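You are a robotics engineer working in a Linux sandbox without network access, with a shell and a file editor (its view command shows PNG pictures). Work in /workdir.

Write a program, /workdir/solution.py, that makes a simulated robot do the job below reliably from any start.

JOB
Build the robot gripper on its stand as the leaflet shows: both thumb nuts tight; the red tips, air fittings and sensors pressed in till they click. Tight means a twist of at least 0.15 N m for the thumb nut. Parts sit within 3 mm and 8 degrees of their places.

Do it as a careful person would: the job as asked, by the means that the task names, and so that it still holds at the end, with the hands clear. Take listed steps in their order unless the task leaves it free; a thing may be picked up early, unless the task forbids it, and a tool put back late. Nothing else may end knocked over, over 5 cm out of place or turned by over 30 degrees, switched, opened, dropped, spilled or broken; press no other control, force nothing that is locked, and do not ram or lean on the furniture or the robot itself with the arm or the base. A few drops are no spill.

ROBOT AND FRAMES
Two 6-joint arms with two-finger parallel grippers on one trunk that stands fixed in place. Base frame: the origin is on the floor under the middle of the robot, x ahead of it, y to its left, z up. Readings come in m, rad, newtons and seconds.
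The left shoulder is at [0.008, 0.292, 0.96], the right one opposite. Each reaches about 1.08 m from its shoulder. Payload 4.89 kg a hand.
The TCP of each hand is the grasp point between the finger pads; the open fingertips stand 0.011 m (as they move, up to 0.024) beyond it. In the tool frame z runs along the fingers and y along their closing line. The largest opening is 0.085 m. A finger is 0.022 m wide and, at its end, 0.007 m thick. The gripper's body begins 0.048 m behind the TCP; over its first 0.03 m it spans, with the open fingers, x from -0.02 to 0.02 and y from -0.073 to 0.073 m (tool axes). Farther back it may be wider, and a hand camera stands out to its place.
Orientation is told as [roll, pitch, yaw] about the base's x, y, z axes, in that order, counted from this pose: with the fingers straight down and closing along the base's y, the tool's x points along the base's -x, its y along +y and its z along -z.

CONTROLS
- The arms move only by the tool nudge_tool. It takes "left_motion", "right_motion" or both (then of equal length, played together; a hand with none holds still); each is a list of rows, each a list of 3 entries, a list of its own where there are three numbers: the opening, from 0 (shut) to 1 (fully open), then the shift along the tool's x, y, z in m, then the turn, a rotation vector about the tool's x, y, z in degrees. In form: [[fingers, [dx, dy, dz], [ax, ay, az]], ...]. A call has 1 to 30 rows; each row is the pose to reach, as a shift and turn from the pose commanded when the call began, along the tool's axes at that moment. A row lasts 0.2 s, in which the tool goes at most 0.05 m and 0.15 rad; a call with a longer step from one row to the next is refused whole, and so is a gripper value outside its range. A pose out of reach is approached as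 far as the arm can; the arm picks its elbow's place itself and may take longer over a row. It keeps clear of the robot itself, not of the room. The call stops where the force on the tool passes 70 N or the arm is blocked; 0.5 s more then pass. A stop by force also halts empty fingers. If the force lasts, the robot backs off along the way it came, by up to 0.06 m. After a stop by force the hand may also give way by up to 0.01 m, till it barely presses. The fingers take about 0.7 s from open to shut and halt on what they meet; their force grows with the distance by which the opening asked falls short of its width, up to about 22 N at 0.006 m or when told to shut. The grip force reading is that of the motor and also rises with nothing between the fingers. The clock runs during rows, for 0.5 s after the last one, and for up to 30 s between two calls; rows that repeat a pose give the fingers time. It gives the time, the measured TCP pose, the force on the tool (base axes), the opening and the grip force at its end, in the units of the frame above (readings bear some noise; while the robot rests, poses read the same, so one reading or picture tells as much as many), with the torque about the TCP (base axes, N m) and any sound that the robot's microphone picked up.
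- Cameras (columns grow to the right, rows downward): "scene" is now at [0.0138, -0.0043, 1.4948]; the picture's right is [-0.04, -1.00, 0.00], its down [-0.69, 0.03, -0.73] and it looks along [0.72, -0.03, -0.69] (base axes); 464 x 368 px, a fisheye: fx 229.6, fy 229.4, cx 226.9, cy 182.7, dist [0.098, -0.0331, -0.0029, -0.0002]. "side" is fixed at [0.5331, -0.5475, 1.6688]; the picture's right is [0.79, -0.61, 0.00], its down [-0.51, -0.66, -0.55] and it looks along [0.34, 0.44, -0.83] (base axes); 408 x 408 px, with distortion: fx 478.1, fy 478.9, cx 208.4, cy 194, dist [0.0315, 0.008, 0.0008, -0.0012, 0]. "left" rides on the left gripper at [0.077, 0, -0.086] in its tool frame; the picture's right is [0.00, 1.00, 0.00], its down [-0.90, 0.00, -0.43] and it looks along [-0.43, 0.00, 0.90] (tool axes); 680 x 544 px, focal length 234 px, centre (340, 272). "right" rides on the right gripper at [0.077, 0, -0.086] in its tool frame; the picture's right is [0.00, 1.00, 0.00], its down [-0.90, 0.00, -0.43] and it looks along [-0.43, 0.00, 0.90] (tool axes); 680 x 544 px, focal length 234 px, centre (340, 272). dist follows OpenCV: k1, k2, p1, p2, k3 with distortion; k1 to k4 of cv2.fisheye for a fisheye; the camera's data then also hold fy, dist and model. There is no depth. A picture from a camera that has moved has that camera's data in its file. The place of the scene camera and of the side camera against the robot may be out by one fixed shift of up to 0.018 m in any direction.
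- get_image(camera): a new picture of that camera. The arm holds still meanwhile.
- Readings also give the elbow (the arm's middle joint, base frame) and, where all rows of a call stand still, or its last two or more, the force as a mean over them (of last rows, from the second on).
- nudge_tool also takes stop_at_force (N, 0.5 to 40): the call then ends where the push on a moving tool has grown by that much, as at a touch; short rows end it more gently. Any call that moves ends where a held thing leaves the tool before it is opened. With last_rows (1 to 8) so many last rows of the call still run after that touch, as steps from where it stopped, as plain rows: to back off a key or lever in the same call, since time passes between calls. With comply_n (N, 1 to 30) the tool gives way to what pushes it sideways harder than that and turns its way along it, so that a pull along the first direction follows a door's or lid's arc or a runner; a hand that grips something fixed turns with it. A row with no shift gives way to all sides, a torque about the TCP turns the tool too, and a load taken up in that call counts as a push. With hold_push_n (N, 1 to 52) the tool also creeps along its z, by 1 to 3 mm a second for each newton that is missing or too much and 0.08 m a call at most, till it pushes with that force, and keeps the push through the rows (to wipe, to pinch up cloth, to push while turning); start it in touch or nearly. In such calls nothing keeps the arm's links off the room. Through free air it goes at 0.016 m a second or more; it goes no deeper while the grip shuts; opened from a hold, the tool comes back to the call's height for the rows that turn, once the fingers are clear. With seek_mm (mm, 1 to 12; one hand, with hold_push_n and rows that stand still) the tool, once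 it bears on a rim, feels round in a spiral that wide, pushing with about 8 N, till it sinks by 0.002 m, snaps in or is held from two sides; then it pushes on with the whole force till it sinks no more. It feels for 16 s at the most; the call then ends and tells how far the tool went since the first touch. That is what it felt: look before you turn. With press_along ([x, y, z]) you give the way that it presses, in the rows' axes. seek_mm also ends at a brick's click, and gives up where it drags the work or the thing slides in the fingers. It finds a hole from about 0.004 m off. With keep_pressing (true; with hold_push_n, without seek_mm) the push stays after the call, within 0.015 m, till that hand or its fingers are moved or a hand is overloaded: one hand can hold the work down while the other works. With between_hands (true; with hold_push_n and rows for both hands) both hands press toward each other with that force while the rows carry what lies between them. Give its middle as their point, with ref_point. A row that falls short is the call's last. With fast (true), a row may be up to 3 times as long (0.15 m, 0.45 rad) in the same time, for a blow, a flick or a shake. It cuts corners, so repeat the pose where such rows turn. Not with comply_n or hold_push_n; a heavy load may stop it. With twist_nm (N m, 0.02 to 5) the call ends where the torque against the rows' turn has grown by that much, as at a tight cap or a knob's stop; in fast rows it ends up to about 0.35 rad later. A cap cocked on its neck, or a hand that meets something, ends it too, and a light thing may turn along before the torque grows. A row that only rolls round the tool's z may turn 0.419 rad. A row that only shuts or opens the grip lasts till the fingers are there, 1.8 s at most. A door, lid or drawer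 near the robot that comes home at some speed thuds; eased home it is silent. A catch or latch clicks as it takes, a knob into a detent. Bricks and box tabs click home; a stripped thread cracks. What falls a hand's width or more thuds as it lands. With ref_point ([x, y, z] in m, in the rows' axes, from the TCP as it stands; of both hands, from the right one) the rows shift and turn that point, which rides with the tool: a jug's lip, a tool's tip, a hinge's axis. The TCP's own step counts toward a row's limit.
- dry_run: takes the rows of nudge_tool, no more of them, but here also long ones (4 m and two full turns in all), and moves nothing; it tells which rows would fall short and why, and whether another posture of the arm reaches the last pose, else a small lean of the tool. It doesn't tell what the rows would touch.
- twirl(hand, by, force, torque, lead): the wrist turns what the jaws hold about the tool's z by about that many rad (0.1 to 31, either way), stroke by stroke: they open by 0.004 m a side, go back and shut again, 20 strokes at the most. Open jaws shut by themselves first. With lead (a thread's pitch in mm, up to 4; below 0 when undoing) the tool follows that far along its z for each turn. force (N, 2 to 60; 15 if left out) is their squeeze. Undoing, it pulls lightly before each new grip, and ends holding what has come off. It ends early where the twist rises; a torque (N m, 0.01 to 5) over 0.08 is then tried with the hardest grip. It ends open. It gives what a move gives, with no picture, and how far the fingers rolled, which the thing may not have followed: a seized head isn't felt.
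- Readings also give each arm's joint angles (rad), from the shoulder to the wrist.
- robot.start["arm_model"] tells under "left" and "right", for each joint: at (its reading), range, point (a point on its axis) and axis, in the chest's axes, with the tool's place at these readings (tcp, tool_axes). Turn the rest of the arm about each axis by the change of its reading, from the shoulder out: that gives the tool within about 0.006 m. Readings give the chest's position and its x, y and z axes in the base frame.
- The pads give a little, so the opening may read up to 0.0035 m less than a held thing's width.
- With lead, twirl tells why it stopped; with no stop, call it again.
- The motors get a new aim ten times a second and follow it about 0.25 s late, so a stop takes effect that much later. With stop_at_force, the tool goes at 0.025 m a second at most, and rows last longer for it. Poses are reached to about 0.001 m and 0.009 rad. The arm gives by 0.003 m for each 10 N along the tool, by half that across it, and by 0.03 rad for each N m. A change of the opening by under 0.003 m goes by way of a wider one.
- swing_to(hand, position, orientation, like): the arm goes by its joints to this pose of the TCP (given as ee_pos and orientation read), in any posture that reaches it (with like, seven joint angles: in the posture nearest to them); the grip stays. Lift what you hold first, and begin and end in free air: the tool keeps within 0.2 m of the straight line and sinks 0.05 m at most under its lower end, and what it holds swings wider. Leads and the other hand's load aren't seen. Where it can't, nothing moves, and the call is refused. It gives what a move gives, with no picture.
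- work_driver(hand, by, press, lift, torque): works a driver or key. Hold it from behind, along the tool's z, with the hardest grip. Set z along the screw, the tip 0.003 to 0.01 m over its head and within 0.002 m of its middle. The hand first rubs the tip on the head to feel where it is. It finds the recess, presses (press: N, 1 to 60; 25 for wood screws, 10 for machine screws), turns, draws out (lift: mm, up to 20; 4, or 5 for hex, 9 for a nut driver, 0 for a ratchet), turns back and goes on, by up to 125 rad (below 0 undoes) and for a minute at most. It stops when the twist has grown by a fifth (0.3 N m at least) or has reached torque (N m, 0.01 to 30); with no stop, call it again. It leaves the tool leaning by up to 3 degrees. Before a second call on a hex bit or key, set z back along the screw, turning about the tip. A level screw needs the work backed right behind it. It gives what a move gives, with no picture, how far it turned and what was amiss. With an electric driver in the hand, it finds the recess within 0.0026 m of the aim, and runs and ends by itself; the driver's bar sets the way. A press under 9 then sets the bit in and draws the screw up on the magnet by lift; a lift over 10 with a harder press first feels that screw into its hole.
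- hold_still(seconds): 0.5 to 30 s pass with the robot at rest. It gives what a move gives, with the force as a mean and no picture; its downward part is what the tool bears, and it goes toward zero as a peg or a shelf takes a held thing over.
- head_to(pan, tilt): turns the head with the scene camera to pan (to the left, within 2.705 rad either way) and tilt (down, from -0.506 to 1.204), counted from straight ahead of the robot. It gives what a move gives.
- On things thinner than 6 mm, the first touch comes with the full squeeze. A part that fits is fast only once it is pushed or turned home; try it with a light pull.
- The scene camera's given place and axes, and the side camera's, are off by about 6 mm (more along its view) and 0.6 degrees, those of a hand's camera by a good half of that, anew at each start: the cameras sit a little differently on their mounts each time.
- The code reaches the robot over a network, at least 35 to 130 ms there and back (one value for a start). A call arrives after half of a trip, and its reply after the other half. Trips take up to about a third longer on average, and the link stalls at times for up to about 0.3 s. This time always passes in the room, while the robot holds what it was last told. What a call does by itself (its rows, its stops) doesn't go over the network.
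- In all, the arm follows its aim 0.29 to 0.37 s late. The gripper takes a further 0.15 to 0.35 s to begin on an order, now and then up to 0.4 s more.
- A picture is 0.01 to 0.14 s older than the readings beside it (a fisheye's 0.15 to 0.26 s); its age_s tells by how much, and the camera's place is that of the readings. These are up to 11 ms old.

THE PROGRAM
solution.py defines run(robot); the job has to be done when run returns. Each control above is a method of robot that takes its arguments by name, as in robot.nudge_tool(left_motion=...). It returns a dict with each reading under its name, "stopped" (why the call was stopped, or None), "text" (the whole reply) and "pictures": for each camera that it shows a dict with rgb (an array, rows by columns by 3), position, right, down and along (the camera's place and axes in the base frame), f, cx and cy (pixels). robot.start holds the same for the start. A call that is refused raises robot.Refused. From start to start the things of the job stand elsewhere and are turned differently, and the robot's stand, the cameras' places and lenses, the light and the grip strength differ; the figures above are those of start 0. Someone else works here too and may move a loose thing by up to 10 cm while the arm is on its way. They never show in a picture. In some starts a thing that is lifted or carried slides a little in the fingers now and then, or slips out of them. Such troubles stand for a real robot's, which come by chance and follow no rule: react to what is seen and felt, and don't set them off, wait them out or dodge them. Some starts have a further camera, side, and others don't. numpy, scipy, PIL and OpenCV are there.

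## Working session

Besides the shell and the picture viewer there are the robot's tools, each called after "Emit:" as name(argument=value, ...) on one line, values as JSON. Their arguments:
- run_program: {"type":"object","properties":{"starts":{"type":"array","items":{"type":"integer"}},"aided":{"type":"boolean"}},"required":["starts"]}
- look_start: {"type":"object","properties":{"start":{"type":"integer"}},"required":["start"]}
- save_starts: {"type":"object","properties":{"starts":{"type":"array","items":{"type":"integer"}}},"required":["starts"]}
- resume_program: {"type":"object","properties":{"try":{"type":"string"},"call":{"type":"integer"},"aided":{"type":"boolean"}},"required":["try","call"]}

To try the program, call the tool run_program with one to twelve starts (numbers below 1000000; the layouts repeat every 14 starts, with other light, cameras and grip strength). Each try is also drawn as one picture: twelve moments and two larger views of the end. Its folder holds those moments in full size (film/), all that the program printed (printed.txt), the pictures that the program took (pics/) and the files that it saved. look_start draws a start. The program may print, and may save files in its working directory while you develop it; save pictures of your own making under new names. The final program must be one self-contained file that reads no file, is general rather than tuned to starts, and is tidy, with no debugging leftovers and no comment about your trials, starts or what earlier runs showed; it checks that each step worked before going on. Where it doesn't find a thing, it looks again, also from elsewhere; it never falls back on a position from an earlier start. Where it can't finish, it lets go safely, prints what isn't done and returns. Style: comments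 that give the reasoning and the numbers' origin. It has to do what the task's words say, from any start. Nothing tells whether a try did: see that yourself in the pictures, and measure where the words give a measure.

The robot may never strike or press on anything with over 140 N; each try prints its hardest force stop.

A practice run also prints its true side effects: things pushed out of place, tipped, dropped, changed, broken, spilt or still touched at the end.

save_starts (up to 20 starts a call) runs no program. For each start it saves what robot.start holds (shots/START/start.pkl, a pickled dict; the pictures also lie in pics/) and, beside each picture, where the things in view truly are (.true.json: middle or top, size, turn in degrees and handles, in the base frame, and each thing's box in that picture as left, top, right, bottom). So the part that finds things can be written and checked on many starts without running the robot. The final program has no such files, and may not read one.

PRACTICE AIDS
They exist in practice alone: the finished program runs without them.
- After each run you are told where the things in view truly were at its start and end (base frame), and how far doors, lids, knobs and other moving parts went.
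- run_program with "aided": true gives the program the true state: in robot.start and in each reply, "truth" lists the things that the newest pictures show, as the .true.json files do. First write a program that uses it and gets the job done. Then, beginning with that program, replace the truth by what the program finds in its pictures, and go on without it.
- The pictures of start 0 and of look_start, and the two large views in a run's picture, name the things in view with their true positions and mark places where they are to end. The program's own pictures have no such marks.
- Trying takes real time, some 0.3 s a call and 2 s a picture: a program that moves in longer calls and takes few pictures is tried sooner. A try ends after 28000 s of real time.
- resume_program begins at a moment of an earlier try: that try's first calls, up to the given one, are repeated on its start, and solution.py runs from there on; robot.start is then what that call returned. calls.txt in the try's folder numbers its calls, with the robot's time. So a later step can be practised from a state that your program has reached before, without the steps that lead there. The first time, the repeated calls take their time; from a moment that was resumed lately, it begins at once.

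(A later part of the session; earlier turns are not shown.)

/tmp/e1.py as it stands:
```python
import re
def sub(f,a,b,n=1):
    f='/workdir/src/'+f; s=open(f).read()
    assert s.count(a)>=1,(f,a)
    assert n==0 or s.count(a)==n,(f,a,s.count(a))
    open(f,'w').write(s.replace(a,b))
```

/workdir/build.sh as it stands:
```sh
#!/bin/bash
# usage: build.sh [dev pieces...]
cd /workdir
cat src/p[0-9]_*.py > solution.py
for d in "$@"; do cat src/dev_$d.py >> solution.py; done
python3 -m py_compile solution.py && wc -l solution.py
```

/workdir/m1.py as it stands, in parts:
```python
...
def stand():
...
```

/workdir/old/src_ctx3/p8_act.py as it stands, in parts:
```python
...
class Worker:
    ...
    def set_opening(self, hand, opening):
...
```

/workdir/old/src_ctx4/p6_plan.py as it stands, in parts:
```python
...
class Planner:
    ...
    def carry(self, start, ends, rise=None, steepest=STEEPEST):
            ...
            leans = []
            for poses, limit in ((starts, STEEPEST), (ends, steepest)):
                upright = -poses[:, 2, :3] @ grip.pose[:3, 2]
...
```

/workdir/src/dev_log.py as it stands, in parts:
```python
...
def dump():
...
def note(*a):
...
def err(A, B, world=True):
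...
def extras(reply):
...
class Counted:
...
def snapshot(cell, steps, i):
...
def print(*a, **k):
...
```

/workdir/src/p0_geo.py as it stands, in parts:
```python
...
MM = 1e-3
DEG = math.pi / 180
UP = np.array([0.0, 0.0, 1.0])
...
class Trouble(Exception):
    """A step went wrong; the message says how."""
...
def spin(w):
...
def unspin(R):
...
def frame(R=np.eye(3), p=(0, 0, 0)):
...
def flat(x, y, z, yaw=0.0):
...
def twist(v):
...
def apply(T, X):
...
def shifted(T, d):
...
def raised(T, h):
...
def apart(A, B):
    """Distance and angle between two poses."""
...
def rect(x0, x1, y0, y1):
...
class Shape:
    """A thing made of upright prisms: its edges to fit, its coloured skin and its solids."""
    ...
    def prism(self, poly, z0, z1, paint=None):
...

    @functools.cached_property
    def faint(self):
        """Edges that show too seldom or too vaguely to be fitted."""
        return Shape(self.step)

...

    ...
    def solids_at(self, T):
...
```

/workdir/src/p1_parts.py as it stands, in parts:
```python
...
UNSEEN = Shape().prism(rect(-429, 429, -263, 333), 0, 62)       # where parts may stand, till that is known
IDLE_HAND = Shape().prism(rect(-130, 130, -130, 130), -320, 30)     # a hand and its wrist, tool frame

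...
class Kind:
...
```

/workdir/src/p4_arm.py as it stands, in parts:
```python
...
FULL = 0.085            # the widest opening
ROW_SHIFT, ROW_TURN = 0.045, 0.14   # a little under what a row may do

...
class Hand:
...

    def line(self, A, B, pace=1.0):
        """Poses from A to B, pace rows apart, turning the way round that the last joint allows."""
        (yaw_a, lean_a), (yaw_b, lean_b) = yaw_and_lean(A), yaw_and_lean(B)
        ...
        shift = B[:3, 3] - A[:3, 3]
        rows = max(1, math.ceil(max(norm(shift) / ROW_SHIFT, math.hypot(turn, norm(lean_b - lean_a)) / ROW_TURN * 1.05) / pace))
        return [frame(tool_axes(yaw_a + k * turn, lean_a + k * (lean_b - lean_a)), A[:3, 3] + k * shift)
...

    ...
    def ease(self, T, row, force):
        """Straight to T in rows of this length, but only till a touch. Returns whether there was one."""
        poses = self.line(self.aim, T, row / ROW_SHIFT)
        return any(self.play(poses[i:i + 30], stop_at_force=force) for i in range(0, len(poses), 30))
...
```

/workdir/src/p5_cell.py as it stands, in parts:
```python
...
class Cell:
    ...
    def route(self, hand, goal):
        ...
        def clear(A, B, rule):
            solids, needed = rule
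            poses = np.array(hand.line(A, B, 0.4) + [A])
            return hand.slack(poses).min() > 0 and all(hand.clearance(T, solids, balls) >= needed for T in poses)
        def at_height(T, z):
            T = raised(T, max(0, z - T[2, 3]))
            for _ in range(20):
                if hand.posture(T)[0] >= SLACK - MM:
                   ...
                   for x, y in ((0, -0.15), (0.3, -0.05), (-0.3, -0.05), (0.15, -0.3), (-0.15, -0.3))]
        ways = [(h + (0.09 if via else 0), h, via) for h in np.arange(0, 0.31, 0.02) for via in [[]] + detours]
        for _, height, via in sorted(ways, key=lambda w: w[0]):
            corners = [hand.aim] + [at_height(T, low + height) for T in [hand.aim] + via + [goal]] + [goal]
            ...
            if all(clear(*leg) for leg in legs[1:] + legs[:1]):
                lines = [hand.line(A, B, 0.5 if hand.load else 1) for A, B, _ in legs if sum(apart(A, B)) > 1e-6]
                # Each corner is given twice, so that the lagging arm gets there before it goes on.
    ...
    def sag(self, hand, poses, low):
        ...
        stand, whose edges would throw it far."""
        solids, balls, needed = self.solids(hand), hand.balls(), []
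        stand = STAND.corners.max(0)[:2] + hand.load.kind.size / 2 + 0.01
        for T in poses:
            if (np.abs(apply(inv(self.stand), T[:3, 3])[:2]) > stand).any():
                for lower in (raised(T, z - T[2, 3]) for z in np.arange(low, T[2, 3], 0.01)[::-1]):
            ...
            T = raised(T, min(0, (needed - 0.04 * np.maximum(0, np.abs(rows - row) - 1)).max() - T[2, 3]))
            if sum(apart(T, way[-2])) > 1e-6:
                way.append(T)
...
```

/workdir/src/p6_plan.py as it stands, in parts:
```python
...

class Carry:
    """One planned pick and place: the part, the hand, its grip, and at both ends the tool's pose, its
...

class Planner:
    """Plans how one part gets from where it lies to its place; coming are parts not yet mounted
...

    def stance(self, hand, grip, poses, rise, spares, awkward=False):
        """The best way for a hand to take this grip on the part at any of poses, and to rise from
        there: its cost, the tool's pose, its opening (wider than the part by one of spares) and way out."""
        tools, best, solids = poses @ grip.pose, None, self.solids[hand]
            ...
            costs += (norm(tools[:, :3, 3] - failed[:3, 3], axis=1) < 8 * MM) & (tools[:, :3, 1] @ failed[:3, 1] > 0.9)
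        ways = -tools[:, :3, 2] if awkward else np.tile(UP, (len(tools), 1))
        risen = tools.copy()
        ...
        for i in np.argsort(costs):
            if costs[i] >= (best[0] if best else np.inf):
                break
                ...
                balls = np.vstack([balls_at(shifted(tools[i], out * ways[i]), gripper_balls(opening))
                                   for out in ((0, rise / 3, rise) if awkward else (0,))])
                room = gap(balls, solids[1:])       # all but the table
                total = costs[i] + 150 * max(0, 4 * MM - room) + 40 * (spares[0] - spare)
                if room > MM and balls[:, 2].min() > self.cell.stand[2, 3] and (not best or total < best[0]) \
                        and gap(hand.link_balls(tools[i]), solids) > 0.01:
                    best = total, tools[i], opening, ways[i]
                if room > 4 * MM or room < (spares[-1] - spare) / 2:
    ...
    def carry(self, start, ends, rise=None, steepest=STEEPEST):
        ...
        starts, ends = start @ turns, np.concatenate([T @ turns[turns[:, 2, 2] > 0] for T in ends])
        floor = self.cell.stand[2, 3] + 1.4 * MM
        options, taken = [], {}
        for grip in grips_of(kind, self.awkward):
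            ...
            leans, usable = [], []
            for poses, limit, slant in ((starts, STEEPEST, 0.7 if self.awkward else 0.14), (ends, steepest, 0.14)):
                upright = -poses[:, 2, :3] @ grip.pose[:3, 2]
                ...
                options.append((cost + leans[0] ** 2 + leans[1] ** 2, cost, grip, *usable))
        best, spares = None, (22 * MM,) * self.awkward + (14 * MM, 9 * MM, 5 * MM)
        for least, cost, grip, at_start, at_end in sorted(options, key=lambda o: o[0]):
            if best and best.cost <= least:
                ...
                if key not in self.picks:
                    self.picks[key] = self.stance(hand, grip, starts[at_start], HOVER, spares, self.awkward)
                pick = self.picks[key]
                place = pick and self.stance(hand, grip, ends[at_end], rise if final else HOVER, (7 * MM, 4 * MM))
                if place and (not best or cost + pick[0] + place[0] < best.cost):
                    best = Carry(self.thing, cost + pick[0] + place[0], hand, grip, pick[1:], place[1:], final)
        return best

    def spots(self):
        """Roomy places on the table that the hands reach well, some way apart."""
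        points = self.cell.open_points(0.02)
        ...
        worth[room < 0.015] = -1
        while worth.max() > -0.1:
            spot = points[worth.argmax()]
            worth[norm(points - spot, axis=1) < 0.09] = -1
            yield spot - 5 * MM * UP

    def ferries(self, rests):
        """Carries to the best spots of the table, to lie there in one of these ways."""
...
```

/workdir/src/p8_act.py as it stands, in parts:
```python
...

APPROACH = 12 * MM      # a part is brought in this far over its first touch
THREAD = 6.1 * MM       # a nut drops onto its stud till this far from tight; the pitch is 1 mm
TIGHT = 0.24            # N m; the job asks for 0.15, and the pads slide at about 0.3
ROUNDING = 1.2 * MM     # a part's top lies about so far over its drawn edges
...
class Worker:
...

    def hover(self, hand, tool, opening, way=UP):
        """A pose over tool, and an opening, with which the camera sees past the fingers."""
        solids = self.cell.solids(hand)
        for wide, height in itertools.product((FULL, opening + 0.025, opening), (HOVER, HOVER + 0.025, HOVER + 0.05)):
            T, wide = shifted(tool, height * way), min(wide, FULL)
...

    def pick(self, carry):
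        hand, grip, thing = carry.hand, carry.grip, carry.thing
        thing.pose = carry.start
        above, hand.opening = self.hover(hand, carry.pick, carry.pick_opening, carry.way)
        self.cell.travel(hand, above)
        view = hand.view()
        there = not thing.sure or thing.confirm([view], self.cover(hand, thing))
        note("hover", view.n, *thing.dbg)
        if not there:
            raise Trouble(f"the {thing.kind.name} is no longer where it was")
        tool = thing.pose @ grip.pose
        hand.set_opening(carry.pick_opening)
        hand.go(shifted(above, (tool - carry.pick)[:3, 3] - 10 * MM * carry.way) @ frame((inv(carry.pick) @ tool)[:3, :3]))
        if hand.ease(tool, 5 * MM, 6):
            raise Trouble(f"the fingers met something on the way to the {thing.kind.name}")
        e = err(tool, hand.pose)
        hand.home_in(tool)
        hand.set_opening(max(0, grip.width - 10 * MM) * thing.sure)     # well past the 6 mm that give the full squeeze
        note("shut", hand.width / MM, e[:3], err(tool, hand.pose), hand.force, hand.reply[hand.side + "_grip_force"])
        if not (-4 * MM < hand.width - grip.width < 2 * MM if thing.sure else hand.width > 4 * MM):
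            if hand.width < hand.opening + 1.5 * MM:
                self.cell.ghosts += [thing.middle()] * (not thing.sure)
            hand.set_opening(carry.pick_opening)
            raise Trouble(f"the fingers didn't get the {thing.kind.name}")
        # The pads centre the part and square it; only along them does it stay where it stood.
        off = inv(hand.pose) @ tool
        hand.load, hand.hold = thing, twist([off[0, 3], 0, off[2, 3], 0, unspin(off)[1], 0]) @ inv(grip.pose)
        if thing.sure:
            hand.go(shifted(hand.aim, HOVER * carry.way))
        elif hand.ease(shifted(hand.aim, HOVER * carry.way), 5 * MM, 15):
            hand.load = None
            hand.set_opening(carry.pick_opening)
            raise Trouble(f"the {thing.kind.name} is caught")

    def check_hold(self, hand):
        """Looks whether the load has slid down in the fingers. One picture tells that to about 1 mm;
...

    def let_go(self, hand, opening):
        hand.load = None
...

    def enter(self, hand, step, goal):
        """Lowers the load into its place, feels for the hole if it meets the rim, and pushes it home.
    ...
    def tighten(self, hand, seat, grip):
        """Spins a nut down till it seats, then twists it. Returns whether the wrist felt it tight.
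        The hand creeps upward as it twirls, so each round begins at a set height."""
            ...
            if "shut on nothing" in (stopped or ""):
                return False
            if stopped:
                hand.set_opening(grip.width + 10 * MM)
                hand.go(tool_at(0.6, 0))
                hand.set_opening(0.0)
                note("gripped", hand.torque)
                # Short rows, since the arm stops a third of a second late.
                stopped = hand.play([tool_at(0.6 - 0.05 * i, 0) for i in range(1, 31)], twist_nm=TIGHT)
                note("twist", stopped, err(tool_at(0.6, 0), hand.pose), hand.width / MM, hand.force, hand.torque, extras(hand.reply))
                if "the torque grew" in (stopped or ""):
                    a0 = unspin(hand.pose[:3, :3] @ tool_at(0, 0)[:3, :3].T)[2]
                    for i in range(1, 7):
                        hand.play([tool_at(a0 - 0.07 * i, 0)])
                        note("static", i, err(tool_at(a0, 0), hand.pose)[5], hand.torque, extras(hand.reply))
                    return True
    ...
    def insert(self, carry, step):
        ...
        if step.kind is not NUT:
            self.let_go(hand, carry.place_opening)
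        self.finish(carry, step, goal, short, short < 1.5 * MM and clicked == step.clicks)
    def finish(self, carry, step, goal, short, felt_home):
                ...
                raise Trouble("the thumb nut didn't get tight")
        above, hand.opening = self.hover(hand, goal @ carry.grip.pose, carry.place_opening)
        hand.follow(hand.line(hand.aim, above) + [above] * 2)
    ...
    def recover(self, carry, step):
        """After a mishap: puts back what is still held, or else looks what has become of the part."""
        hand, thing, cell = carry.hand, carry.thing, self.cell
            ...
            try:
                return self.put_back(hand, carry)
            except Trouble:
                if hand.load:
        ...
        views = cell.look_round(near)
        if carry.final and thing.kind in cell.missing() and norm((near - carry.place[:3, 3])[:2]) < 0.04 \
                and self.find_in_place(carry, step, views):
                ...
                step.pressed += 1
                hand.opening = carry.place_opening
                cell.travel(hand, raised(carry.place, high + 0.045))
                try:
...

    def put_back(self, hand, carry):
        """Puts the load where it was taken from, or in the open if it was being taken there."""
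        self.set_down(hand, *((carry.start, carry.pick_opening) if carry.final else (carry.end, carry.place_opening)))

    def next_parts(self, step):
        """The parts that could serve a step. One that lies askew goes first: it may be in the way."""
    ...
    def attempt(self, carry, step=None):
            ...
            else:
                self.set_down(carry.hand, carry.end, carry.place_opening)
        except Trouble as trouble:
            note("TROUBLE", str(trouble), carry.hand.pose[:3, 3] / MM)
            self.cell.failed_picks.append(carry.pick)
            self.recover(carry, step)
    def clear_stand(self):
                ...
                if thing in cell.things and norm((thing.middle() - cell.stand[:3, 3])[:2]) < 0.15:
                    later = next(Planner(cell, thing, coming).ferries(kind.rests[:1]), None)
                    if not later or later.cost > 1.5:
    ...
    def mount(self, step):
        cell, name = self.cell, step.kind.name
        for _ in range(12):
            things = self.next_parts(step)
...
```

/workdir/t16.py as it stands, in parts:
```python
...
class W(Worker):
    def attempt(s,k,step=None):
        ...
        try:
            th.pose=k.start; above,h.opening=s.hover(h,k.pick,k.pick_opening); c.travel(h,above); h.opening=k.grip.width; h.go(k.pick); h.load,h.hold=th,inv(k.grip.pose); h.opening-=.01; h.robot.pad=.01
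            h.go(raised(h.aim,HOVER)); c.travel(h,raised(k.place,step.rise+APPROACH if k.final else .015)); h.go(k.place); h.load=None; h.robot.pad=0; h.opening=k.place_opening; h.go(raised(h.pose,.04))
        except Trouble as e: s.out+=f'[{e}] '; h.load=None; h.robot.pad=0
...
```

```bash
cd /workdir && cat > /tmp/e3.py <<'EOF'
exec(open('/tmp/e1.py').read())
sub('p5_cell.py','''            if sum(apart(T, way[-2])) > 1e-6:''','''            if any(sum(apart(T, before)) > 1e-6 for before in way[-2:]):''')
s=open('/workdir/src/p6_plan.py').read()
a=s.index('class Carry:'); b=s.index('class Planner:')
s=s[:a]+'''# How a hand stands to take or leave a part: the tool's pose, its opening and its way out.
Stance = collections.namedtuple("Stance", "cost tool opening way")


class Carry:
    """One planned pick and place. It is final if it ends in the part's place in the gripper, and
    doubtful if the part must be looked at afterwards to know how it lies."""

    def __init__(self, thing, cost, hand, grip, pick, place, final, doubtful):
        self.thing, self.hand, self.grip, self.pick, self.place = thing, hand, grip, pick, place
        self.cost, self.final, self.doubtful = cost + pick.cost + place.cost, final, doubtful
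        self.start, self.end = pick.tool @ inv(grip.pose), place.tool @ inv(grip.pose)      # the part's poses


'''+s[b:]
a=s.index('    def ferries(')
s=s[:a]+'''    def ferries(self, start, rests, yaws=range(0, 360, 30)):
        """Carries from the pose start to the best spots of the table, to lie there in one of these ways."""
        for spot in self.spots:
            carry = self.carry(start, [flat(*spot, yaw * DEG) @ T for T in rests
                                       for yaw in (yaws if self.kind.ways or abs(T[2, 2]) < 0.98 else [0])])
            if carry:
                yield carry

    def next_carry(self, goal, rise, steepest):
        """Straight to goal if a good grip serves both ends. Else by way of the table, where the
        part is stood upright to be gripped anew."""
        best = self.carry(self.thing.pose, [goal], rise, steepest)
        if not best or best.cost > 1.6:
            for first in self.ferries(self.thing.pose, self.kind.rests[:1]):
                second = self.carry(first.end, [goal], rise, steepest)
                if second and (not best or 0.6 + 0.3 * first.cost + second.cost < best.cost):
                    return first
        return best

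    def righting(self, start):
        """A carry after which the part lies upright, or more nearly so. Where the hand can't turn it
        all the way, it is set on an edge and falls the rest."""
        better = [T for T in self.kind.rests if T[2, 2] > self.kind.uprightness(start) + 0.15]
        for rests in filter(None, (better[:1], better[1:])):
            for ends in (rests, [T for rest in rests for T in self.kind.tilts(rest)]):
                carry = next(self.ferries(start, ends, range(0, 360, 60)), None) if ends else None
                if carry and carry.cost < 5:
                    return carry

    def into_the_open(self):
        """A carry to a free spot that rights the part, or else leaves it so that the next one can."""
        carry, others = self.righting(self.thing.pose), []
        for yaw in range(0, 360, 90):
            if carry:
                break
            others += itertools.islice(self.ferries(self.thing.pose, self.kind.rests, (yaw - 20, yaw + 20)), 1)
            if others and (self.kind.uprightness(others[-1].end) > 0.98 or self.righting(others[-1].end)):
                carry = others[-1]
        return carry or min(others, key=lambda c: c.cost, default=None)
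'''
open('/workdir/src/p6_plan.py','w').write(s)
f='p6_plan.py'
sub(f,'''    def stance(self, hand, grip, poses, rise, spares, awkward=False):
        """The best way for a hand to take this grip on the part at any of poses, and to rise from
        there: its cost, the tool's pose, its opening (wider than the part by one of spares) and way out."""''',
'''    def stance(self, hand, grip, poses, rise, spares):
        """The best Stance for this grip on the part at any of poses, with room to rise from there.
        The opening is wider than the part by one of spares."""''')
sub(f,'if awkward else np.tile','if self.awkward else np.tile')
sub(f,'rise) if awkward else (0,))','rise) if self.awkward else (0,))')
sub(f,'if costs[i] >= (best[0] if best else np.inf)','if costs[i] >= (best.cost if best else np.inf)')
sub(f,'total < best[0])','total < best.cost)')
sub(f,'best = total, tools[i], opening, ways[i]','best = Stance(total, tools[i], opening, ways[i])')
sub(f,'''            for poses, limit, slant in ((starts, STEEPEST, 0.7 if self.awkward else 0.14), (ends, steepest, 0.14)):''','''            for poses, limit in ((starts, STEEPEST), (ends, steepest)):''')
sub(f,'''        floor = self.cell.stand[2, 3] + 1.4 * MM
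''','''        floor, slant = self.cell.stand[2, 3] + 1.4 * MM, 0.7 if self.awkward else 0.14
''')
sub(f,'''        best, spares = None, (22 * MM,) * self.awkward + (14 * MM, 9 * MM, 5 * MM)
''','''        best, doubtful = None, self.awkward or not (kind.reversible or self.thing.upright())
        wide = (22 * MM,) * self.awkward + (14 * MM, 9 * MM, 5 * MM)
        narrow = wide if self.awkward else (7 * MM, 4 * MM)
''')
sub(f,'HOVER, spares, self.awkward)','HOVER, wide)')
sub(f,'rise if final else HOVER, (7 * MM, 4 * MM))','rise if final else HOVER, narrow)')
sub(f,'''cost + pick[0] + place[0] < best.cost):
                    best = Carry(self.thing, cost + pick[0] + place[0], hand, grip, pick[1:], place[1:], final)''','''cost + pick.cost + place.cost < best.cost):
                    best = Carry(self.thing, cost, hand, grip, pick, place, final, doubtful)''')
sub(f,'''    def spots(self):
        """Roomy places on the table that the hands reach well, some way apart."""''','''    @functools.cached_property
    def spots(self):
        """Up to five roomy places on the table that the hands reach well, some way apart."""''')
sub(f,'''        while worth.max() > -0.1:
            spot = points[worth.argmax()]
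            worth[norm(points - spot, axis=1) < 0.09] = -1
            yield spot - 5 * MM * UP
''','''        spots = []
        while worth.max() > -0.1 and len(spots) < 5:
            spots.append(points[worth.argmax()] - 5 * MM * UP)
            worth[norm(points - spots[-1], axis=1) < 0.09] = -1
        return spots
''')
f='p8_act.py'
sub(f,'''APPROACH = 12 * MM ''','''LIFT = 28 * MM          # a part is carried at least this high: over the flat things, wherever they are
APPROACH = 12 * MM ''')
sub(f,'''    def hover(self, hand, tool, opening, way=UP):
        """A pose over tool, and an opening, with which the camera sees past the fingers."""
        solids = self.cell.solids(hand)
''','''    def hover(self, hand, stance):
        """A pose over a stance, and an opening, with which the camera sees past the fingers."""
        solids, (_, tool, opening, way) = self.cell.solids(hand), stance
''')
s=open('/workdir/src/'+f).read()
a=s.index('    def pick('); b=s.index('    def check_hold(')
s=s[:a]+'''    def pick(self, carry):
        hand, grip, thing, (_, planned, opening, way) = carry.hand, carry.grip, carry.thing, carry.pick
        thing.pose = carry.start
        above, hand.opening = self.hover(hand, carry.pick)
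        self.cell.travel(hand, above)
        view = hand.view()
        there = not thing.sure or thing.confirm([view], self.cover(hand, thing)) > 0.35
        note("hover", view.n, *thing.dbg)
        if not there:
            raise Trouble(f"the {thing.kind.name} is no longer where it was")
        tool = thing.pose @ grip.pose
        hand.set_opening(opening)
        hand.go(shifted(above, (tool - planned)[:3, 3] - 10 * MM * way) @ frame((inv(planned) @ tool)[:3, :3]))
        if hand.ease(tool, 5 * MM, 6):
            raise Trouble(f"the fingers met something on the way to the {thing.kind.name}")
        e = err(tool, hand.pose)
        hand.home_in(tool)
        hand.set_opening(max(0, grip.width - 10 * MM) * thing.sure)     # well past the 6 mm that give the full squeeze
        note("shut", hand.width / MM, e[:3], err(tool, hand.pose), hand.force, hand.reply[hand.side + "_grip_force"])
        if not (-4 * MM < hand.width - grip.width < 2 * MM if thing.sure else hand.width > 4 * MM):
            if hand.width < hand.opening + 1.5 * MM:
                self.cell.ghosts += [thing.middle()] * (not thing.sure)
            hand.set_opening(opening)
            raise Trouble(f"the fingers didn't get the {thing.kind.name}")
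        # The pads centre the part and square it; only along them does it stay where it stood.
        off = inv(hand.pose) @ tool
        hand.load, hand.hold = thing, twist([off[0, 3], 0, off[2, 3], 0, unspin(off)[1], 0]) @ inv(grip.pose)
        if thing.sure:
            hand.go(shifted(hand.aim, LIFT / way[2] * way))
        elif hand.ease(shifted(hand.aim, HOVER * way), 5 * MM, 15):
            hand.load = None
            hand.set_opening(opening)
            raise Trouble(f"the {thing.kind.name} is caught")

'''+s[b:]
a=s.index('    def let_go('); b=s.index('    def enter(')
s=s[:a]+'''    def let_go(self, hand, opening, way=UP):
        hand.load = None
        hand.set_opening(min(FULL, max(opening, hand.width + 4 * MM)))
        hand.rise(0.04 if way[2] > 0.99 else HOVER, way)

    def set_down(self, hand, pose, stance, doubtful):
        """Lowers the load onto the table till it touches. In doubt, looks how it has come to lie."""
        thing = hand.load
        self.cell.travel(hand, raised(pose, LIFT) @ inv(hand.hold))
        self.check_hold(hand)
        if not hand.ease(raised(pose, 4 * MM) @ inv(hand.hold), 3 * MM, 5):
            hand.ease(raised(pose, (-3 if thing.sure else -8) * MM) @ inv(hand.hold), MM, 4)
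        note("set", err(pose, thing.pose))
        thing.pose = frame(pose[:3, :3], np.r_[thing.pose[:2, 3], pose[2, 3]])
        self.let_go(hand, stance.opening, stance.way)
        if doubtful:
            self.cell.lose(thing, thing.middle())
            self.cell.search(thing.kind)
            note("relook", [(t.kind.name, (t.middle() / MM).round(), t.pose[2, :3].round(2), round(float(t.match), 2)) for t in self.cell.things[-1:]])

'''+s[b:]
open('/workdir/src/'+f,'w').write(s)
sub(f,'self.let_go(hand, carry.place_opening)','self.let_go(hand, carry.place.opening)')
sub(f,'self.hover(hand, goal @ carry.grip.pose, carry.place_opening)','self.hover(hand, carry.place._replace(tool=goal @ carry.grip.pose))')
sub(f,'norm((near - carry.place[:3, 3])[:2])','norm((near - carry.place.tool[:3, 3])[:2])')
sub(f,'hand.opening = carry.place_opening','hand.opening = carry.place.opening')
sub(f,'raised(carry.place, high + 0.045)','raised(carry.place.tool, high + 0.045)')
sub(f,'''                return self.put_back(hand, carry)
''','''                return self.set_down(hand, *((carry.start, carry.pick) if carry.final else (carry.end, carry.place)), True)
''')
sub(f,'''    def put_back(self, hand, carry):
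        """Puts the load where it was taken from, or in the open if it was being taken there."""
        self.set_down(hand, *((carry.start, carry.pick_opening) if carry.final else (carry.end, carry.place_opening)))

''','')
sub(f,'"""After a mishap: puts back what is still held, or else looks what has become of the part."""','"""After a mishap: puts what is still held on the table, or else looks what has become of the part."""')
sub(f,'self.set_down(carry.hand, carry.end, carry.place_opening)','self.set_down(carry.hand, carry.end, carry.place, carry.doubtful)')
sub(f,'failed_picks.append(carry.pick)','failed_picks.append(carry.pick.tool)')
sub(f,'.ferries(kind.rests[:1])','.ferries(thing.pose, kind.rests[:1])',2)
sub(f,'for _ in range(12):','for _ in range(20):')
s=open('/workdir/src/'+f).read()
a=s.index('                note("gripped"'); b=s.index('        return False\n\n    def press')
s=s[:a]+'''                # Short rows, since the arm stops a third of a second late.
                stopped = hand.play([tool_at(0.6 - 0.05 * i, 0) for i in range(1, 31)], twist_nm=TIGHT)
                note("twist", stopped, err(tool_at(0.6, 0), hand.pose), hand.width / MM, hand.force, hand.torque, extras(hand.reply))
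                if "the torque grew" in (stopped or ""):
                    hand.play([hand.aim @ flat(0, 0, 0, 0.07)])
                    note("static", hand.torque)
                    return True
'''+s[b:]
open('/workdir/src/'+f,'w').write(s)
sub(f,'TIGHT = 0.24            # N m; the job asks for 0.15, and the pads slide at about 0.3','TIGHT = 0.21            # N m; the job asks for 0.15, and the pads slide at 0.25 to 0.35')
sub(f,'"""Spins a nut down till it seats, then twists it. Returns whether the wrist felt it tight.','"""Spins a nut down till it seats, then twists it 4 degrees past tight. Returns whether the wrist felt that.')
EOF
python3 /tmp/e3.py && cat > t38.py <<'EOF'
from t21 import *
c=cell_of('018_start1',10,1)
class W(Worker): pass
for k in KINDS:
  if len(sys.argv)>2 and k.name not in sys.argv[2:]: continue
  for ri,rest in enumerate(k.rests[1:]):
        st=[s for s in leaflet_steps() if s.kind is k][0]; w=Worker(c,[st])
        c.things=[]; t=Thing(k,flat(.76,-.08,c.stand[2,3],float(sys.argv[1]))@rest); c.things.append(t); out=[]; t0=time.time()
        for _ in range(6):
            cr=next(filter(None,w.carries(st,[t])),None)
            if not cr: out.append('NONE'); break
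            out.append(f"{cr.cost:.1f}/{cr.grip.family[0]}{np.round(cr.end[2,:3],1)}")
            if cr.final: break
            # let it fall
            R=cr.end[:3,:3]
            for _ in range(400):
                Rs=[R]+[spin(.02*np.array([math.cos(a),math.sin(a),0]))@R for a in np.arange(16)*math.pi/8]
                R=min(Rs,key=lambda R:apply(k.lying(R),k.middle)[2])
            best=max(((T@u) for T in k.rests for u in k.turns()),key=lambda T:T[2,:3]@R[2])
            ya=max(np.arange(0,360,2)*DEG,key=lambda a:np.trace((spin(a*UP)@best[:3,:3]).T@R))
            t.pose=flat(*apply(cr.end,k.middle)[:2],c.stand[2,3],ya)@best
        print(k.name,np.round(rest[2,:3],2),' '.join(out),round(time.time()-t0,1),flush=True)
EOF
(python3 t38.py 0.5 > /tmp/a.txt 2>&1 & python3 t38.py 3.0 > /tmp/b.txt 2>&1; wait); cat /tmp/a.txt; echo; cat /tmp/b.txt
```

```text
dowel [0.97 0.26 0.  ] 2.0/0[-0.  0.  1.] 0.5/0[0. 0. 1.] 1.4
adapter plate [0. 1. 0.] 2.1/2[-0.   0.9  0.5] 0.0/0[0. 0. 1.] 4.9
housing [0. 1. 0.] 2.8/2[-0.   0.8  0.6] 2.7/2[-0.   0.8  0.6] 2.7/2[-0.   0.8  0.6] 2.7/2[-0.   0.8  0.6] 2.7/2[-0.   0.8  0.6] 2.7/2[-0.   0.8  0.6] 22.0
pinion [0.97 0.26 0.  ] 1.6/0[-0.  0.  1.] 0.1/0[0. 0. 1.] 0.9
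pinion [-0.  0. -1.] 1.8/1[-1.  0.  0.] 0.9/0[-0.6 -0.   0.8] 0.1/0[0. 0. 1.] 2.9
rack [0. 1. 0.] 1.9/1[-0. -0.  1.] 0.0/0[0. 0. 1.] 5.2
rack [-0. -1.  0.] 1.9/1[0. 0. 1.] 0.0/0[0. 0. 1.] 3.0
rack [-0.98  0.   -0.2 ] 0.4/4[-0.8  0.   0.6] 0.0/0[0. 0. 1.] 10.8
rack [ 0.45  0.   -0.89] 1.3/4[ 0.9 -0.   0.5] 0.0/0[0. 0. 1.] 9.7
cover plate [-0.  0. -1.] 2.7/1[-0.9  0.   0.3] 0.0/0[0. 0. 1.] 1.9
collar [0.97 0.26 0.  ] 0.4/0[-0.7 -0.   0.7] 0.0/0[0. 0. 1.] 1.0
thumb nut [0.97 0.26 0.  ] 1.4/0[-0.  0.  1.] 0.1/0[0. 0. 1.] 0.8
thumb nut [-0.  0. -1.] 1.1/0[ 0.9 -0.  -0.4] 1.4/0[-0.  0.  1.] 0.1/0[0. 0. 1.] 2.1
finger [0. 1. 0.] 1.7/1[0. 0. 1.] 0.0/0[0. 0. 1.] 7.2
finger [ 0.99  0.   -0.17] 1.8/0[-0.  0.  1.] 0.0/0[0. 0. 1.] 3.7
finger [-0.99  0.   -0.17] 1.8/4[-0.3  0.   1. ] 0.0/0[0. 0. 1.] 12.3
finger [-0.   -0.92 -0.39] 2.3/1[0. 0. 1.] 0.0/0[0. 0. 1.] 3.8
red tip [1. 0. 0.] 1.4/0[-0.  0.  1.] 0.0/0[0. 0. 1.] 2.6
red tip [0. 1. 0.] 1.6/1[-0. -0.  1.] 0.0/0[0. 0. 1.] 1.8
red tip [-0.  0. -1.] 1.5/0[1. 0. 0.] 1.4/0[-0.  0.  1.] 0.0/0[0. 0. 1.] 7.3
sensor [ 0.96  0.26 -0.06] 1.7/0[0. 0. 1.] 0.1/0[-0.  0.  1.] 1.1
sensor [-0.  0. -1.] 1.4/1[-1.   0.  -0.1] 0.1/0[-1.   0.  -0.1] 1.7/0[0. 0. 1.] 0.1/0[-0.  0.  1.] 4.4
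air fitting [0.97 0.26 0.01] 1.6/0[-0.  0.  1.] -0.0/0[-0.  0.  1.] 0.9
air fitting [-0.  0. -1.] 2.2/0[1. 0. 0.] 1.6/0[-0.  0.  1.] -0.0/0[-0.  0.  1.] 1.9

dowel [0.97 0.26 0.  ] 2.0/0[-0.  0.  1.] 0.5/0[0. 0. 1.] 1.4
adapter plate [0. 1. 0.] 2.1/2[-0.   0.9  0.5] 0.0/0[0. 0. 1.] 5.0
housing [0. 1. 0.] 2.7/2[-0.   0.8  0.6] 0.0/0[0. 0. 1.] 4.3
pinion [0.97 0.26 0.  ] 0.9/0[-0.6 -0.   0.8] 0.1/0[0. 0. 1.] 1.7
pinion [-0.  0. -1.] 1.8/1[ 1. -0.  0.] 1.6/0[-0.  0.  1.] 0.1/0[0. 0. 1.] 2.2
rack [0. 1. 0.] 1.9/1[0. 0. 1.] 0.0/0[0. 0. 1.] 5.3
rack [-0. -1.  0.] 1.9/1[0. 0. 1.] 0.0/0[0. 0. 1.] 2.8
rack [-0.98  0.   -0.2 ] 1.7/0[-0.  0.  1.] 0.0/0[0. 0. 1.] 2.9
rack [ 0.45  0.   -0.89] 1.8/4[-1.   0.  -0.2] 1.7/0[-0.  0.  1.] 0.0/0[0. 0. 1.] 16.3
cover plate [-0.  0. -1.] 2.7/1[-0.9  0.   0.3] 0.0/0[0. 0. 1.] 2.0
collar [0.97 0.26 0.  ] 0.4/0[-0.7 -0.   0.7] 0.0/0[0. 0. 1.] 1.0
thumb nut [0.97 0.26 0.  ] 0.8/0[-0.4 -0.   0.9] 0.1/0[0. 0. 1.] 1.4
thumb nut [-0.  0. -1.] 1.1/0[ 0.9 -0.  -0.4] 1.4/0[-0.  0.  1.] 0.1/0[0. 0. 1.] 2.1
finger [0. 1. 0.] 1.7/1[0. 0. 1.] 0.0/0[0. 0. 1.] 6.4
finger [ 0.99  0.   -0.17] 1.4/4[ 0.3 -0.   1. ] 0.0/0[0. 0. 1.] 12.1
finger [-0.99  0.   -0.17] 1.8/0[-0.  0.  1.] 0.0/0[0. 0. 1.] 3.8
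finger [-0.   -0.92 -0.39] 2.3/1[-0.  0.  1.] 0.0/0[0. 0. 1.] 3.9
red tip [1. 0. 0.] 1.7/0[-0.  0.  1.] 0.0/0[0. 0. 1.] 2.6
red tip [0. 1. 0.] 1.6/1[-0. -0.  1.] 0.0/0[0. 0. 1.] 1.8
red tip [-0.  0. -1.] 1.5/0[1. 0. 0.] 1.4/0[-0.  0.  1.] 0.0/0[0. 0. 1.] 7.6
sensor [ 0.96  0.26 -0.06] 0.1/0[-1.   0.  -0.1] 1.7/0[0. 0. 1.] 0.1/0[-0.  0.  1.] 3.0
sensor [-0.  0. -1.] 1.4/1[ 1.  -0.  -0.1] 1.7/0[0. 0. 1.] 0.1/0[-0.  0.  1.] 2.5
air fitting [0.97 0.26 0.01] 0.0/0[-1. -0.  0.] 1.6/0[-0.  0.  1.] -0.0/0[-0.  0.  1.] 2.3
air fitting [-0.  0. -1.] 2.2/0[1. 0. 0.] 1.6/0[-0.  0.  1.] -0.0/0[-0.  0.  1.] 1.9
```

```bash
cd /workdir && python3 - <<'EOF'
s=open('t16.py').read()
s=s.replace("s.hover(h,k.pick,k.pick_opening)","s.hover(h,k.pick)").replace("h.go(k.pick)","h.go(k.pick.tool)").replace("raised(h.aim,HOVER)); c.travel(h,raised(k.place,step.rise+APPROACH if k.final else .015)); h.go(k.place)","raised(h.aim,LIFT)); goal=raised(k.place.tool,step.rise+APPROACH if k.final else LIFT); way=c.route(h,goal); PROF.append((th.kind.name,[round((apply(T@h.hold,th.kind.shape.corners)[:,2].min()-.74)*1e3) for T in way])); h.follow(way); h.go(k.place.tool)").replace("k.place_opening","k.place.opening").replace("class W(","PROF=[]\nclass W(")
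s+="    if len(sys.argv)==2:\n        for p in PROF: print(*p)\n"
open('t16.py','w').write(s)
EOF
(timeout 570 python3 t16.py 1 > /tmp/a.txt 2>&1 & timeout 570 python3 t13.py 0 1 2 3 5 6 > /tmp/b.txt 2>&1; wait); cat /tmp/a.txt | cut -c1-700; cat /tmp/b.txt | cut -c1-200
```

```text
1 71 (13s) dowe:l0.5/0,0,0,z17 dowe:l0.5/0,0,0,z17 adap:l0.1/0,0,0,z2 hous:l0.0/0,0,0,z6 pini:l1.4/0,-38,-8,z11> pini:l0.4/0,0,0,z13 rack:l0.2/0,0,-4,z17 rack:l0.2/0,0,-4,z17 cove:l0.1/0,0,0,z2 coll:r1.2/0,-15,-8,z2 coll:l0.5/0,-3,0,z2 thum:l1.1/0,-3,0,z12 thum:l0.7/0,-3,0,z9 fing:l0.0/0,0,0,z25 fing:r1.5/1,-22,0,z30 red :l0.0/0,0,0,z3 red :l0.0/0,0,0,z3 air :l0.2/0,-3,0,z25 air :r-0.0/0,0,0,z20> air :l1.3/0,-22,0,z23 sens:l0.5/0,-3,-8,z28 sens:l0.6/0,-3,8,z30 
dowel [48, 68, 88, 108, 128, 128, 128, 128, 128, 128, 128, 128, 128, 128, 128, 128, 128, 128, 128, 128, 128, 128, 128, 128, 128, 128, 128, 128, 128, 128, 128, 106, 85, 63, 42, 42]
dowel [28, 28, 28, 58, 68, 68, 88, 128, 128, 128, 128, 128, 128, 128, 128, 128, 128, 106, 85, 63, 42, 42]
adapter plate [38, 38, 48, 88, 128, 128, 128, 128, 128, 128, 128, 128, 115, 115]
housing [28, 28, 38, 48, 48, 88, 128, 128, 128, 128, 128, 128, 128, 128, 128, 128, 128, 128, 128, 128, 128, 128, 128, 128, 128, 128, 128, 128, 128, 128, 128, 128, 128, 128, 128, 128, 128, 128, 128, 128, 128, 128, 128, 128, 128, 128, 128, 128, 128, 115, 115]
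pinion [48, 68, 88, 108, 128, 148, 148, 148, 138, 117, 87, 57, 37, 27, 37, 37, 37, 27, 28, 28, 28, 28]
pinion [28, 28, 28, 28, 28, 48, 88, 128, 128, 128, 128, 128, 128, 128, 110, 92, 92]
rack [28, 28, 28, 28, 28, 28, 28, 28, 28, 48, 88, 128, 128, 128, 128, 128, 128, 128, 128, 128, 128, 128, 128, 128, 128, 107, 86, 86]
rack [28, 28, 28, 28, 28, 28, 28, 28, 28, 28, 28, 28, 28, 28, 48, 88, 88, 88, 128, 128, 128, 128, 128, 128, 128, 128, 128, 128, 128, 128, 107, 86, 86]
cover plate [40, 40, 40, 40, 40, 50, 50, 50, 50, 60, 100, 140, 140, 140, 140, 140, 140, 140, 140, 140, 140, 140, 140, 140, 140, 140, 140, 140, 140, 140, 140, 140, 140, 140, 140, 140, 140, 140, 140, 140, 140, 140, 140, 140, 140, 128, 115, 115]
collar [38, 38, 38, 38, 38, 38, 38, 48, 88, 128, 128, 128, 128, 128, 128, 115, 115]
collar [68, 68, 68, 68, 68, 68, 68, 68, 68, 68, 88, 128, 128, 128, 128, 128, 128, 128, 128, 128, 128, 128, 115, 115]
thumb nut [48, 68, 88, 108, 128, 128, 128, 128, 128, 128, 128, 115, 115]
thumb nut [28, 28, 28, 58, 58, 58, 88, 128, 128, 128, 128, 128, 128, 128, 128, 128, 128, 115, 115]
finger [28, 28, 28, 28, 28, 28, 28, 28, 28, 28, 28, 28, 48, 88, 128, 128, 128, 128, 128, 128, 128, 128, 128, 128, 128, 128, 128, 128, 128, 128, 128, 128, 128, 128, 128, 108, 108]
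finger [28, 28, 38, 38, 68, 68, 68, 58, 88, 128, 168, 168, 168, 168, 168, 168, 168, 168, 168, 168, 148, 128, 108, 108]
red tip [48, 88, 128, 168, 168, 168, 168, 168, 168, 168, 168, 168, 168, 168, 168, 168, 168, 168, 154, 154]
red tip [48, 88, 128, 168, 168, 168, 168, 168, 168, 168, 168, 168, 154, 154]
air fitting [38, 38, 48, 48, 48, 58, 68, 68, 68, 68, 68, 68, 68, 68, 68, 68, 68, 68, 68, 58, 58, 58, 58, 58, 88, 128, 128, 128, 128, 128, 128, 128, 128, 128, 128, 128, 110, 92, 74, 74]
air fitting [28, 28, 28]
air fitting [28, 28, 28, 28, 28, 28, 28, 28, 28, 48, 48, 48, 48, 48, 88, 128, 168, 168, 168, 168, 168, 168, 168, 168, 168, 168, 168, 168, 149, 130, 112, 93, 74, 74]
sensor [28, 48, 88, 128, 128, 128, 128, 128, 128, 110, 92, 74, 74]
sensor [28, 28, 28, 28, 28, 28, 28, 28, 28, 28, 48, 88, 128, 168, 168, 168, 168, 168, 168, 168, 168, 168, 168, 168, 168, 149, 130, 112, 93, 74, 74]
0 t 4 73 counts [] err [] notup [] low [('finger', 0.56, 0.32, 0.88), ('cover plate', 0.64, 0.55, 1.0), ('rack', 0.65, 0.39, 0.87)]
1 t 4 20 counts [] err [] notup [] low [('dowel', 0.6, 0.38, 0.54), ('cover plate', 0.62, 0.5, 0.99), ('sensor', 0.62, 0.26, 0.99)]
2 t 3 23 counts [] err [] notup [] low [('finger', 0.58, 0.34, 0.97), ('finger', 0.63, 0.5, 1.01), ('rack', 0.66, 0.38, 1.0)]
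3 t 3 21 counts [] err [] notup [] low [('sensor', 0.6, 0.34, 0.98), ('collar', 0.61, 0.3, 0.96), ('rack', 0.62, 0.35, 1.0)]
5 t 3 26 counts [] err [] notup [] low [('dowel', 0.62, 0.33, 0.55), ('finger', 0.62, 0.4, 0.94), ('finger', 0.63, 0.42, 0.95)]
6 t 3 19 counts [] err [] notup [] low [('dowel', 0.59, 0.33, 0.51), ('sensor', 0.6, 0.33, 0.99), ('cover plate', 0.61, 0.54, 0.98)]
```

```bash
cd /workdir && cat > /tmp/e4.py <<'EOF'
exec(open('/tmp/e1.py').read())
sub('p1_parts.py','''IDLE_HAND =''','''OVER_STAND = Shape().prism(rect(-84, 84, -54, 54), 0, 500)
IDLE_HAND =''')
f='p5_cell.py'
sub(f,'''        solids, balls, needed = self.solids(hand), hand.balls(), []
        stand = STAND.corners.max(0)[:2] + hand.load.kind.size / 2 + 0.01
''','''        solids, balls, over_stand, needed = self.solids(hand), hand.balls(), OVER_STAND.solids_at(self.stand), []
''')
sub(f,'''(np.abs(apply(inv(self.stand), T[:3, 3])[:2]) > stand).any():''','''gap(balls_at(T @ hand.hold, hand.load.kind.balls), over_stand) > 0.01:''')
sub(f,'''        ways = [(h + (0.09 if via else 0), h, via) for h in np.arange(0, 0.31, 0.02) for via in [[]] + detours]
''','''        vias = [(0.03, [])] + [(0.12, via) for via in detours]
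        if hand.load:       # it is best turned while it is still low: till 13 cm before the goal
            back = (hand.aim - goal)[:3, 3] * [1, 1, 0]
            vias.append((0, [raised(shifted(goal, back * min(1, 0.13 / (norm(back) + MM))), low - goal[2, 3])]))
        ways = [(h + extra, h, via) for h in np.arange(0, 0.31, 0.02) for extra, via in vias]
''')
sub(f,'''hand.line(A, B, 0.5 if hand.load else 1) for''','''hand.line(A, B, ROW_SHIFT / 2 if hand.load else ROW_SHIFT) for''')
sub(f,'hand.line(A, B, 0.4) + [A]','hand.line(A, B, 0.018, 0.055) + [A]')
f='p4_arm.py'
sub(f,'''    def line(self, A, B, pace=1.0):
        """Poses from A to B, pace rows apart, turning the way round that the last joint allows."""''','''    def line(self, A, B, stride=ROW_SHIFT, angle=ROW_TURN):
        """Poses from A to B in such steps, turning the way round that the last joint allows."""''')
sub(f,'''max(norm(shift) / ROW_SHIFT, math.hypot(turn, norm(lean_b - lean_a)) / ROW_TURN * 1.05) / pace))''','''max(norm(shift) / stride, math.hypot(turn, norm(lean_b - lean_a)) / angle)))''')
sub(f,'ROW_SHIFT, ROW_TURN = 0.045, 0.14 ','ROW_SHIFT, ROW_TURN = 0.045, 0.133')
sub(f,'self.line(self.aim, T, row / ROW_SHIFT)','self.line(self.aim, T, row, ROW_TURN * row / ROW_SHIFT)')
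EOF
python3 /tmp/e4.py; grep -n "\.line(" src/p[4-9]*.py | cut -c1-150; (timeout 570 python3 t16.py 1 > /tmp/a.txt 2>&1 & timeout 570 python3 t13.py 7 8 9 10 11 13 > /tmp/b.txt 2>&1; wait); cat /tmp/a.txt | cut -c1-700; cat /tmp/b.txt | cut -c1-200
```

```text
src/p4_arm.py:171:                part = self.line(self.aim, part[0])[:20]
src/p4_arm.py:179:        self.follow(self.line(self.aim, T))
src/p4_arm.py:183:        self.play(self.line(self.aim, shifted(self.pose, height * way)))
src/p4_arm.py:187:        poses = self.line(self.aim, T, row, ROW_TURN * row / ROW_SHIFT)
src/p5_cell.py:53:            poses = np.array(hand.line(A, B, 0.018, 0.055) + [A])
src/p5_cell.py:65:        halfway = hand.line(hand.aim, goal)
src/p5_cell.py:78:                lines = [hand.line(A, B, ROW_SHIFT / 2 if hand.load else ROW_SHIFT) for A, B, _ in legs if sum(apart(A, B)) > 1e-6]
src/p8_act.py:214:        hand.follow(hand.line(hand.aim, above) + [above] * 2)
1 74 (13s) dowe:l0.5/0,0,0,z17 dowe:l0.5/0,0,0,z17 adap:l0.1/0,0,0,z2 hous:l0.0/0,0,0,z6 pini:l1.4/0,-38,-8,z11> pini:l0.4/0,0,0,z13 rack:l0.2/0,0,-4,z17 rack:l0.2/0,0,-4,z17 cove:l0.1/0,0,0,z2 coll:r1.2/0,-15,-8,z2 coll:l0.5/0,-3,0,z2 thum:l1.1/0,-3,0,z12 thum:l0.7/0,-3,0,z9 fing:l0.0/0,0,0,z25 fing:r1.5/1,-22,0,z30 red :l0.0/0,0,0,z3 red :l0.0/0,0,0,z3 air :l0.2/0,-3,0,z25 air :r-0.0/0,0,0,z20> air :l1.3/0,-22,0,z23 sens:l0.5/0,-3,-8,z28 sens:l0.6/0,-3,8,z30 
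dowel [48, 68, 88, 108, 128, 128, 128, 128, 128, 128, 128, 128, 128, 128, 128, 128, 128, 128, 128, 128, 128, 128, 128, 128, 106, 85, 63, 42, 42]
dowel [28, 28, 48, 58, 68, 68, 88, 128, 128, 128, 128, 128, 128, 128, 128, 128, 128, 106, 85, 63, 42, 42]
adapter plate [38, 38, 38, 38, 48, 88, 128, 128, 128, 128, 128, 128, 128, 115, 115]
housing [28, 28, 28, 28, 28, 48, 48, 48, 48, 48, 48, 48, 48, 48, 88, 128, 128, 128, 128, 128, 128, 128, 128, 128, 128, 128, 128, 128, 128, 128, 128, 128, 115, 115]
pinion [48, 68, 88, 108, 128, 148, 148, 148, 147, 137, 117, 107, 87, 68, 48, 28, 38, 38, 38, 28, 28, 28, 28]
pinion [28, 28, 28, 28, 28, 68, 68, 88, 128, 128, 128, 128, 128, 128, 128, 110, 92, 92]
rack [28, 28, 28, 28, 28, 28, 28, 48, 48, 88, 128, 128, 128, 128, 128, 128, 128, 128, 128, 128, 107, 86, 86]
rack [28, 28, 28, 28, 28, 28, 28, 28, 28, 28, 28, 48, 88, 128, 128, 128, 128, 128, 128, 128, 128, 128, 128, 107, 86, 86]
cover plate [40, 40, 40, 40, 50, 50, 50, 50, 50, 50, 50, 60, 100, 140, 140, 140, 140, 140, 140, 140, 100, 100, 140, 140, 140, 140, 140, 140, 140, 140, 128, 115, 115]
collar [38, 38, 38, 38, 38, 38, 38, 38, 38, 78, 88, 128, 128, 128, 128, 128, 115, 115]
collar [68, 68, 68, 68, 68, 68, 68, 68, 88, 128, 128, 128, 128, 128, 128, 128, 128, 128, 128, 128, 115, 115]
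thumb nut [48, 68, 88, 108, 128, 128, 128, 128, 128, 128, 128, 128, 128, 128, 115, 115]
thumb nut [28, 28, 28, 58, 58, 58, 88, 128, 128, 128, 128, 128, 128, 128, 128, 128, 128, 128, 115, 115]
finger [28, 28, 28, 28, 28, 28, 28, 28, 28, 28, 28, 28, 28, 28, 28, 28, 48, 88, 128, 128, 128, 128, 128, 128, 128, 108, 108]
finger [28, 28, 38, 38, 68, 68, 68, 58, 48, 88, 128, 168, 168, 168, 168, 168, 168, 168, 168, 168, 168, 148, 128, 108, 108]
red tip [38, 48, 88, 128, 168, 168, 168, 168, 168, 168, 168, 168, 168, 168, 168, 168, 154, 154]
red tip [28, 48, 88, 128, 168, 168, 168, 168, 168, 168, 168, 168, 154, 154]
air fitting [38, 38, 38, 38, 38, 48, 48, 48, 48, 48, 48, 48, 58, 58, 58, 68, 68, 68, 68, 68, 68, 88, 128, 128, 128, 128, 110, 92, 74, 74]
air fitting [28, 28, 28]
air fitting [28, 28, 28, 28, 28, 28, 28, 28, 28, 48, 48, 48, 48, 88, 88, 88, 128, 168, 168, 168, 168, 168, 168, 168, 168, 168, 168, 168, 168, 149, 130, 112, 93, 74, 74]
sensor [28, 28, 28, 28, 28, 58, 88, 128, 128, 128, 128, 110, 92, 74, 74]
sensor [28, 28, 28, 28, 28, 28, 28, 28, 28, 28, 28, 48, 88, 128, 168, 168, 168, 168, 168, 168, 168, 168, 168, 168, 168, 168, 149, 130, 112, 93, 74, 74]
7 t 5 24 counts [] err [] notup [] low [('finger', 0.62, 0.49, 0.99), ('finger', 0.63, 0.4, 0.84), ('air fitting', 0.66, 0.44, 0.92)]
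8 t 4 22 counts [] err [] notup [('dowel', [1.0, 0.3, 0.0])] low [('rack', 0.59, 0.43, 0.92), ('finger', 0.62, 0.43, 0.97), ('air fitting', 0.63, 0.42, 0.94)]
9 t 3 89 counts [] err [] notup [] low [('air fitting', 0.51, 0.4, 0.97), ('finger', 0.53, 0.38, 0.95), ('finger', 0.55, 0.31, 0.65)]
10 t 3 20 counts [] err [('red tip', np.float64(0.2), 2)] notup [] low [('rack', 0.62, 0.15, 0.82), ('finger', 0.63, 0.28, 0.91), ('finger', 0.64, 0.45, 1.0)]
11 t 3 61 counts [] err [] notup [] low [('rack', 0.54, 0.26, 0.87), ('finger', 0.62, 0.28, 0.97), ('rack', 0.62, 0.35, 0.94)]
13 t 3 22 counts [] err [] notup [] low [('finger', 0.61, 0.34, 0.86), ('rack', 0.63, 0.38, 0.88), ('pinion', 0.63, 0.54, 1.01)]
```

```bash
cd /workdir && python3 - <<'EOF'
import pickle
ids={n:round(float(pickle.load(open(f'shots/{n}/start.pkl','rb'))['pictures']['left']['f']),4) for n in (3,12,1,4)}
print(ids)
open('src/dev_mess.py','w').write('''
MESS = {%r: [(COVER, 1), (NUT, 2), (COLLAR, 1), (RACK, 4), (ADAPTER, 1), (FINGER, 3)],
        %r: [(NUT, 2), (TIP, 3), (PINION, 2), (FITTING, 2), (RACK, 1), (SENSOR, 1), (DOWEL, 1)]}
_run2 = run
def run(robot):
    todo = MESS.get(round(float(robot.start['pictures']['left']['f']), 4))
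    if not todo: return _run2(robot)
    robot = Counted(robot)
    cell, steps = Cell(robot), leaflet_steps()
    w = Worker(cell, steps)
    cell.survey(); snapshot(cell, steps, -1)
    for j, (kind, ri) in enumerate(todo):
        try:
            target = kind.rests[ri]; step = [s for s in steps if s.kind is kind][0]
            keep = sorted(cell.loose(kind), key=lambda t: -t.middle()[0])[:kind.count - 1]
            me = lambda: [t for t in cell.loose(kind) if all(t is not k for k in keep)][-1]
            note('#### mess', kind.name, target[2, :3])
            for _ in range(3):
                t = me(); p = Planner(cell, t, awkward=True)
                if abs(t.pose[2, 2] - target[2, 2]) < 0.1: break
                for ends in ([target], list(kind.tilts(target)), [kind.rests[1]] if t.upright() else kind.rests[1:2]):
                    c = next(p.ferries(t.pose, ends, range(0, 360, 60)), None) if ends else None
                    if c: break
                note('mess to', c.end[2, :3]); w.attempt(c)
            snapshot(cell, steps, 2 * j)
            note('#### right', kind.name, me().pose[2, :3])
            for _ in range(5):
                if me().upright(): break
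                c = next(filter(None, w.carries(step, [me()])))
                note('right to', c.end[2, :3]); w.attempt(c)
            note('#### now', kind.name, me().pose[2, :3], me().middle() / MM)
            snapshot(cell, steps, 2 * j + 1)
        except Exception:
            print(traceback.format_exc())
    w.withdraw(); dump()
''' % (ids[3], ids[12]))
EOF
./build.sh log exp mess; (for i in $(seq 1 40); do sleep 90; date; top -bn1 | head -14 | tail -8 | cut -c1-100; done > /tmp/top.log 2>&1 &)
```

```text
{3: 234.2, 12: 234.2, 1: 234.2, 4: 234.2}
2168 solution.py
```

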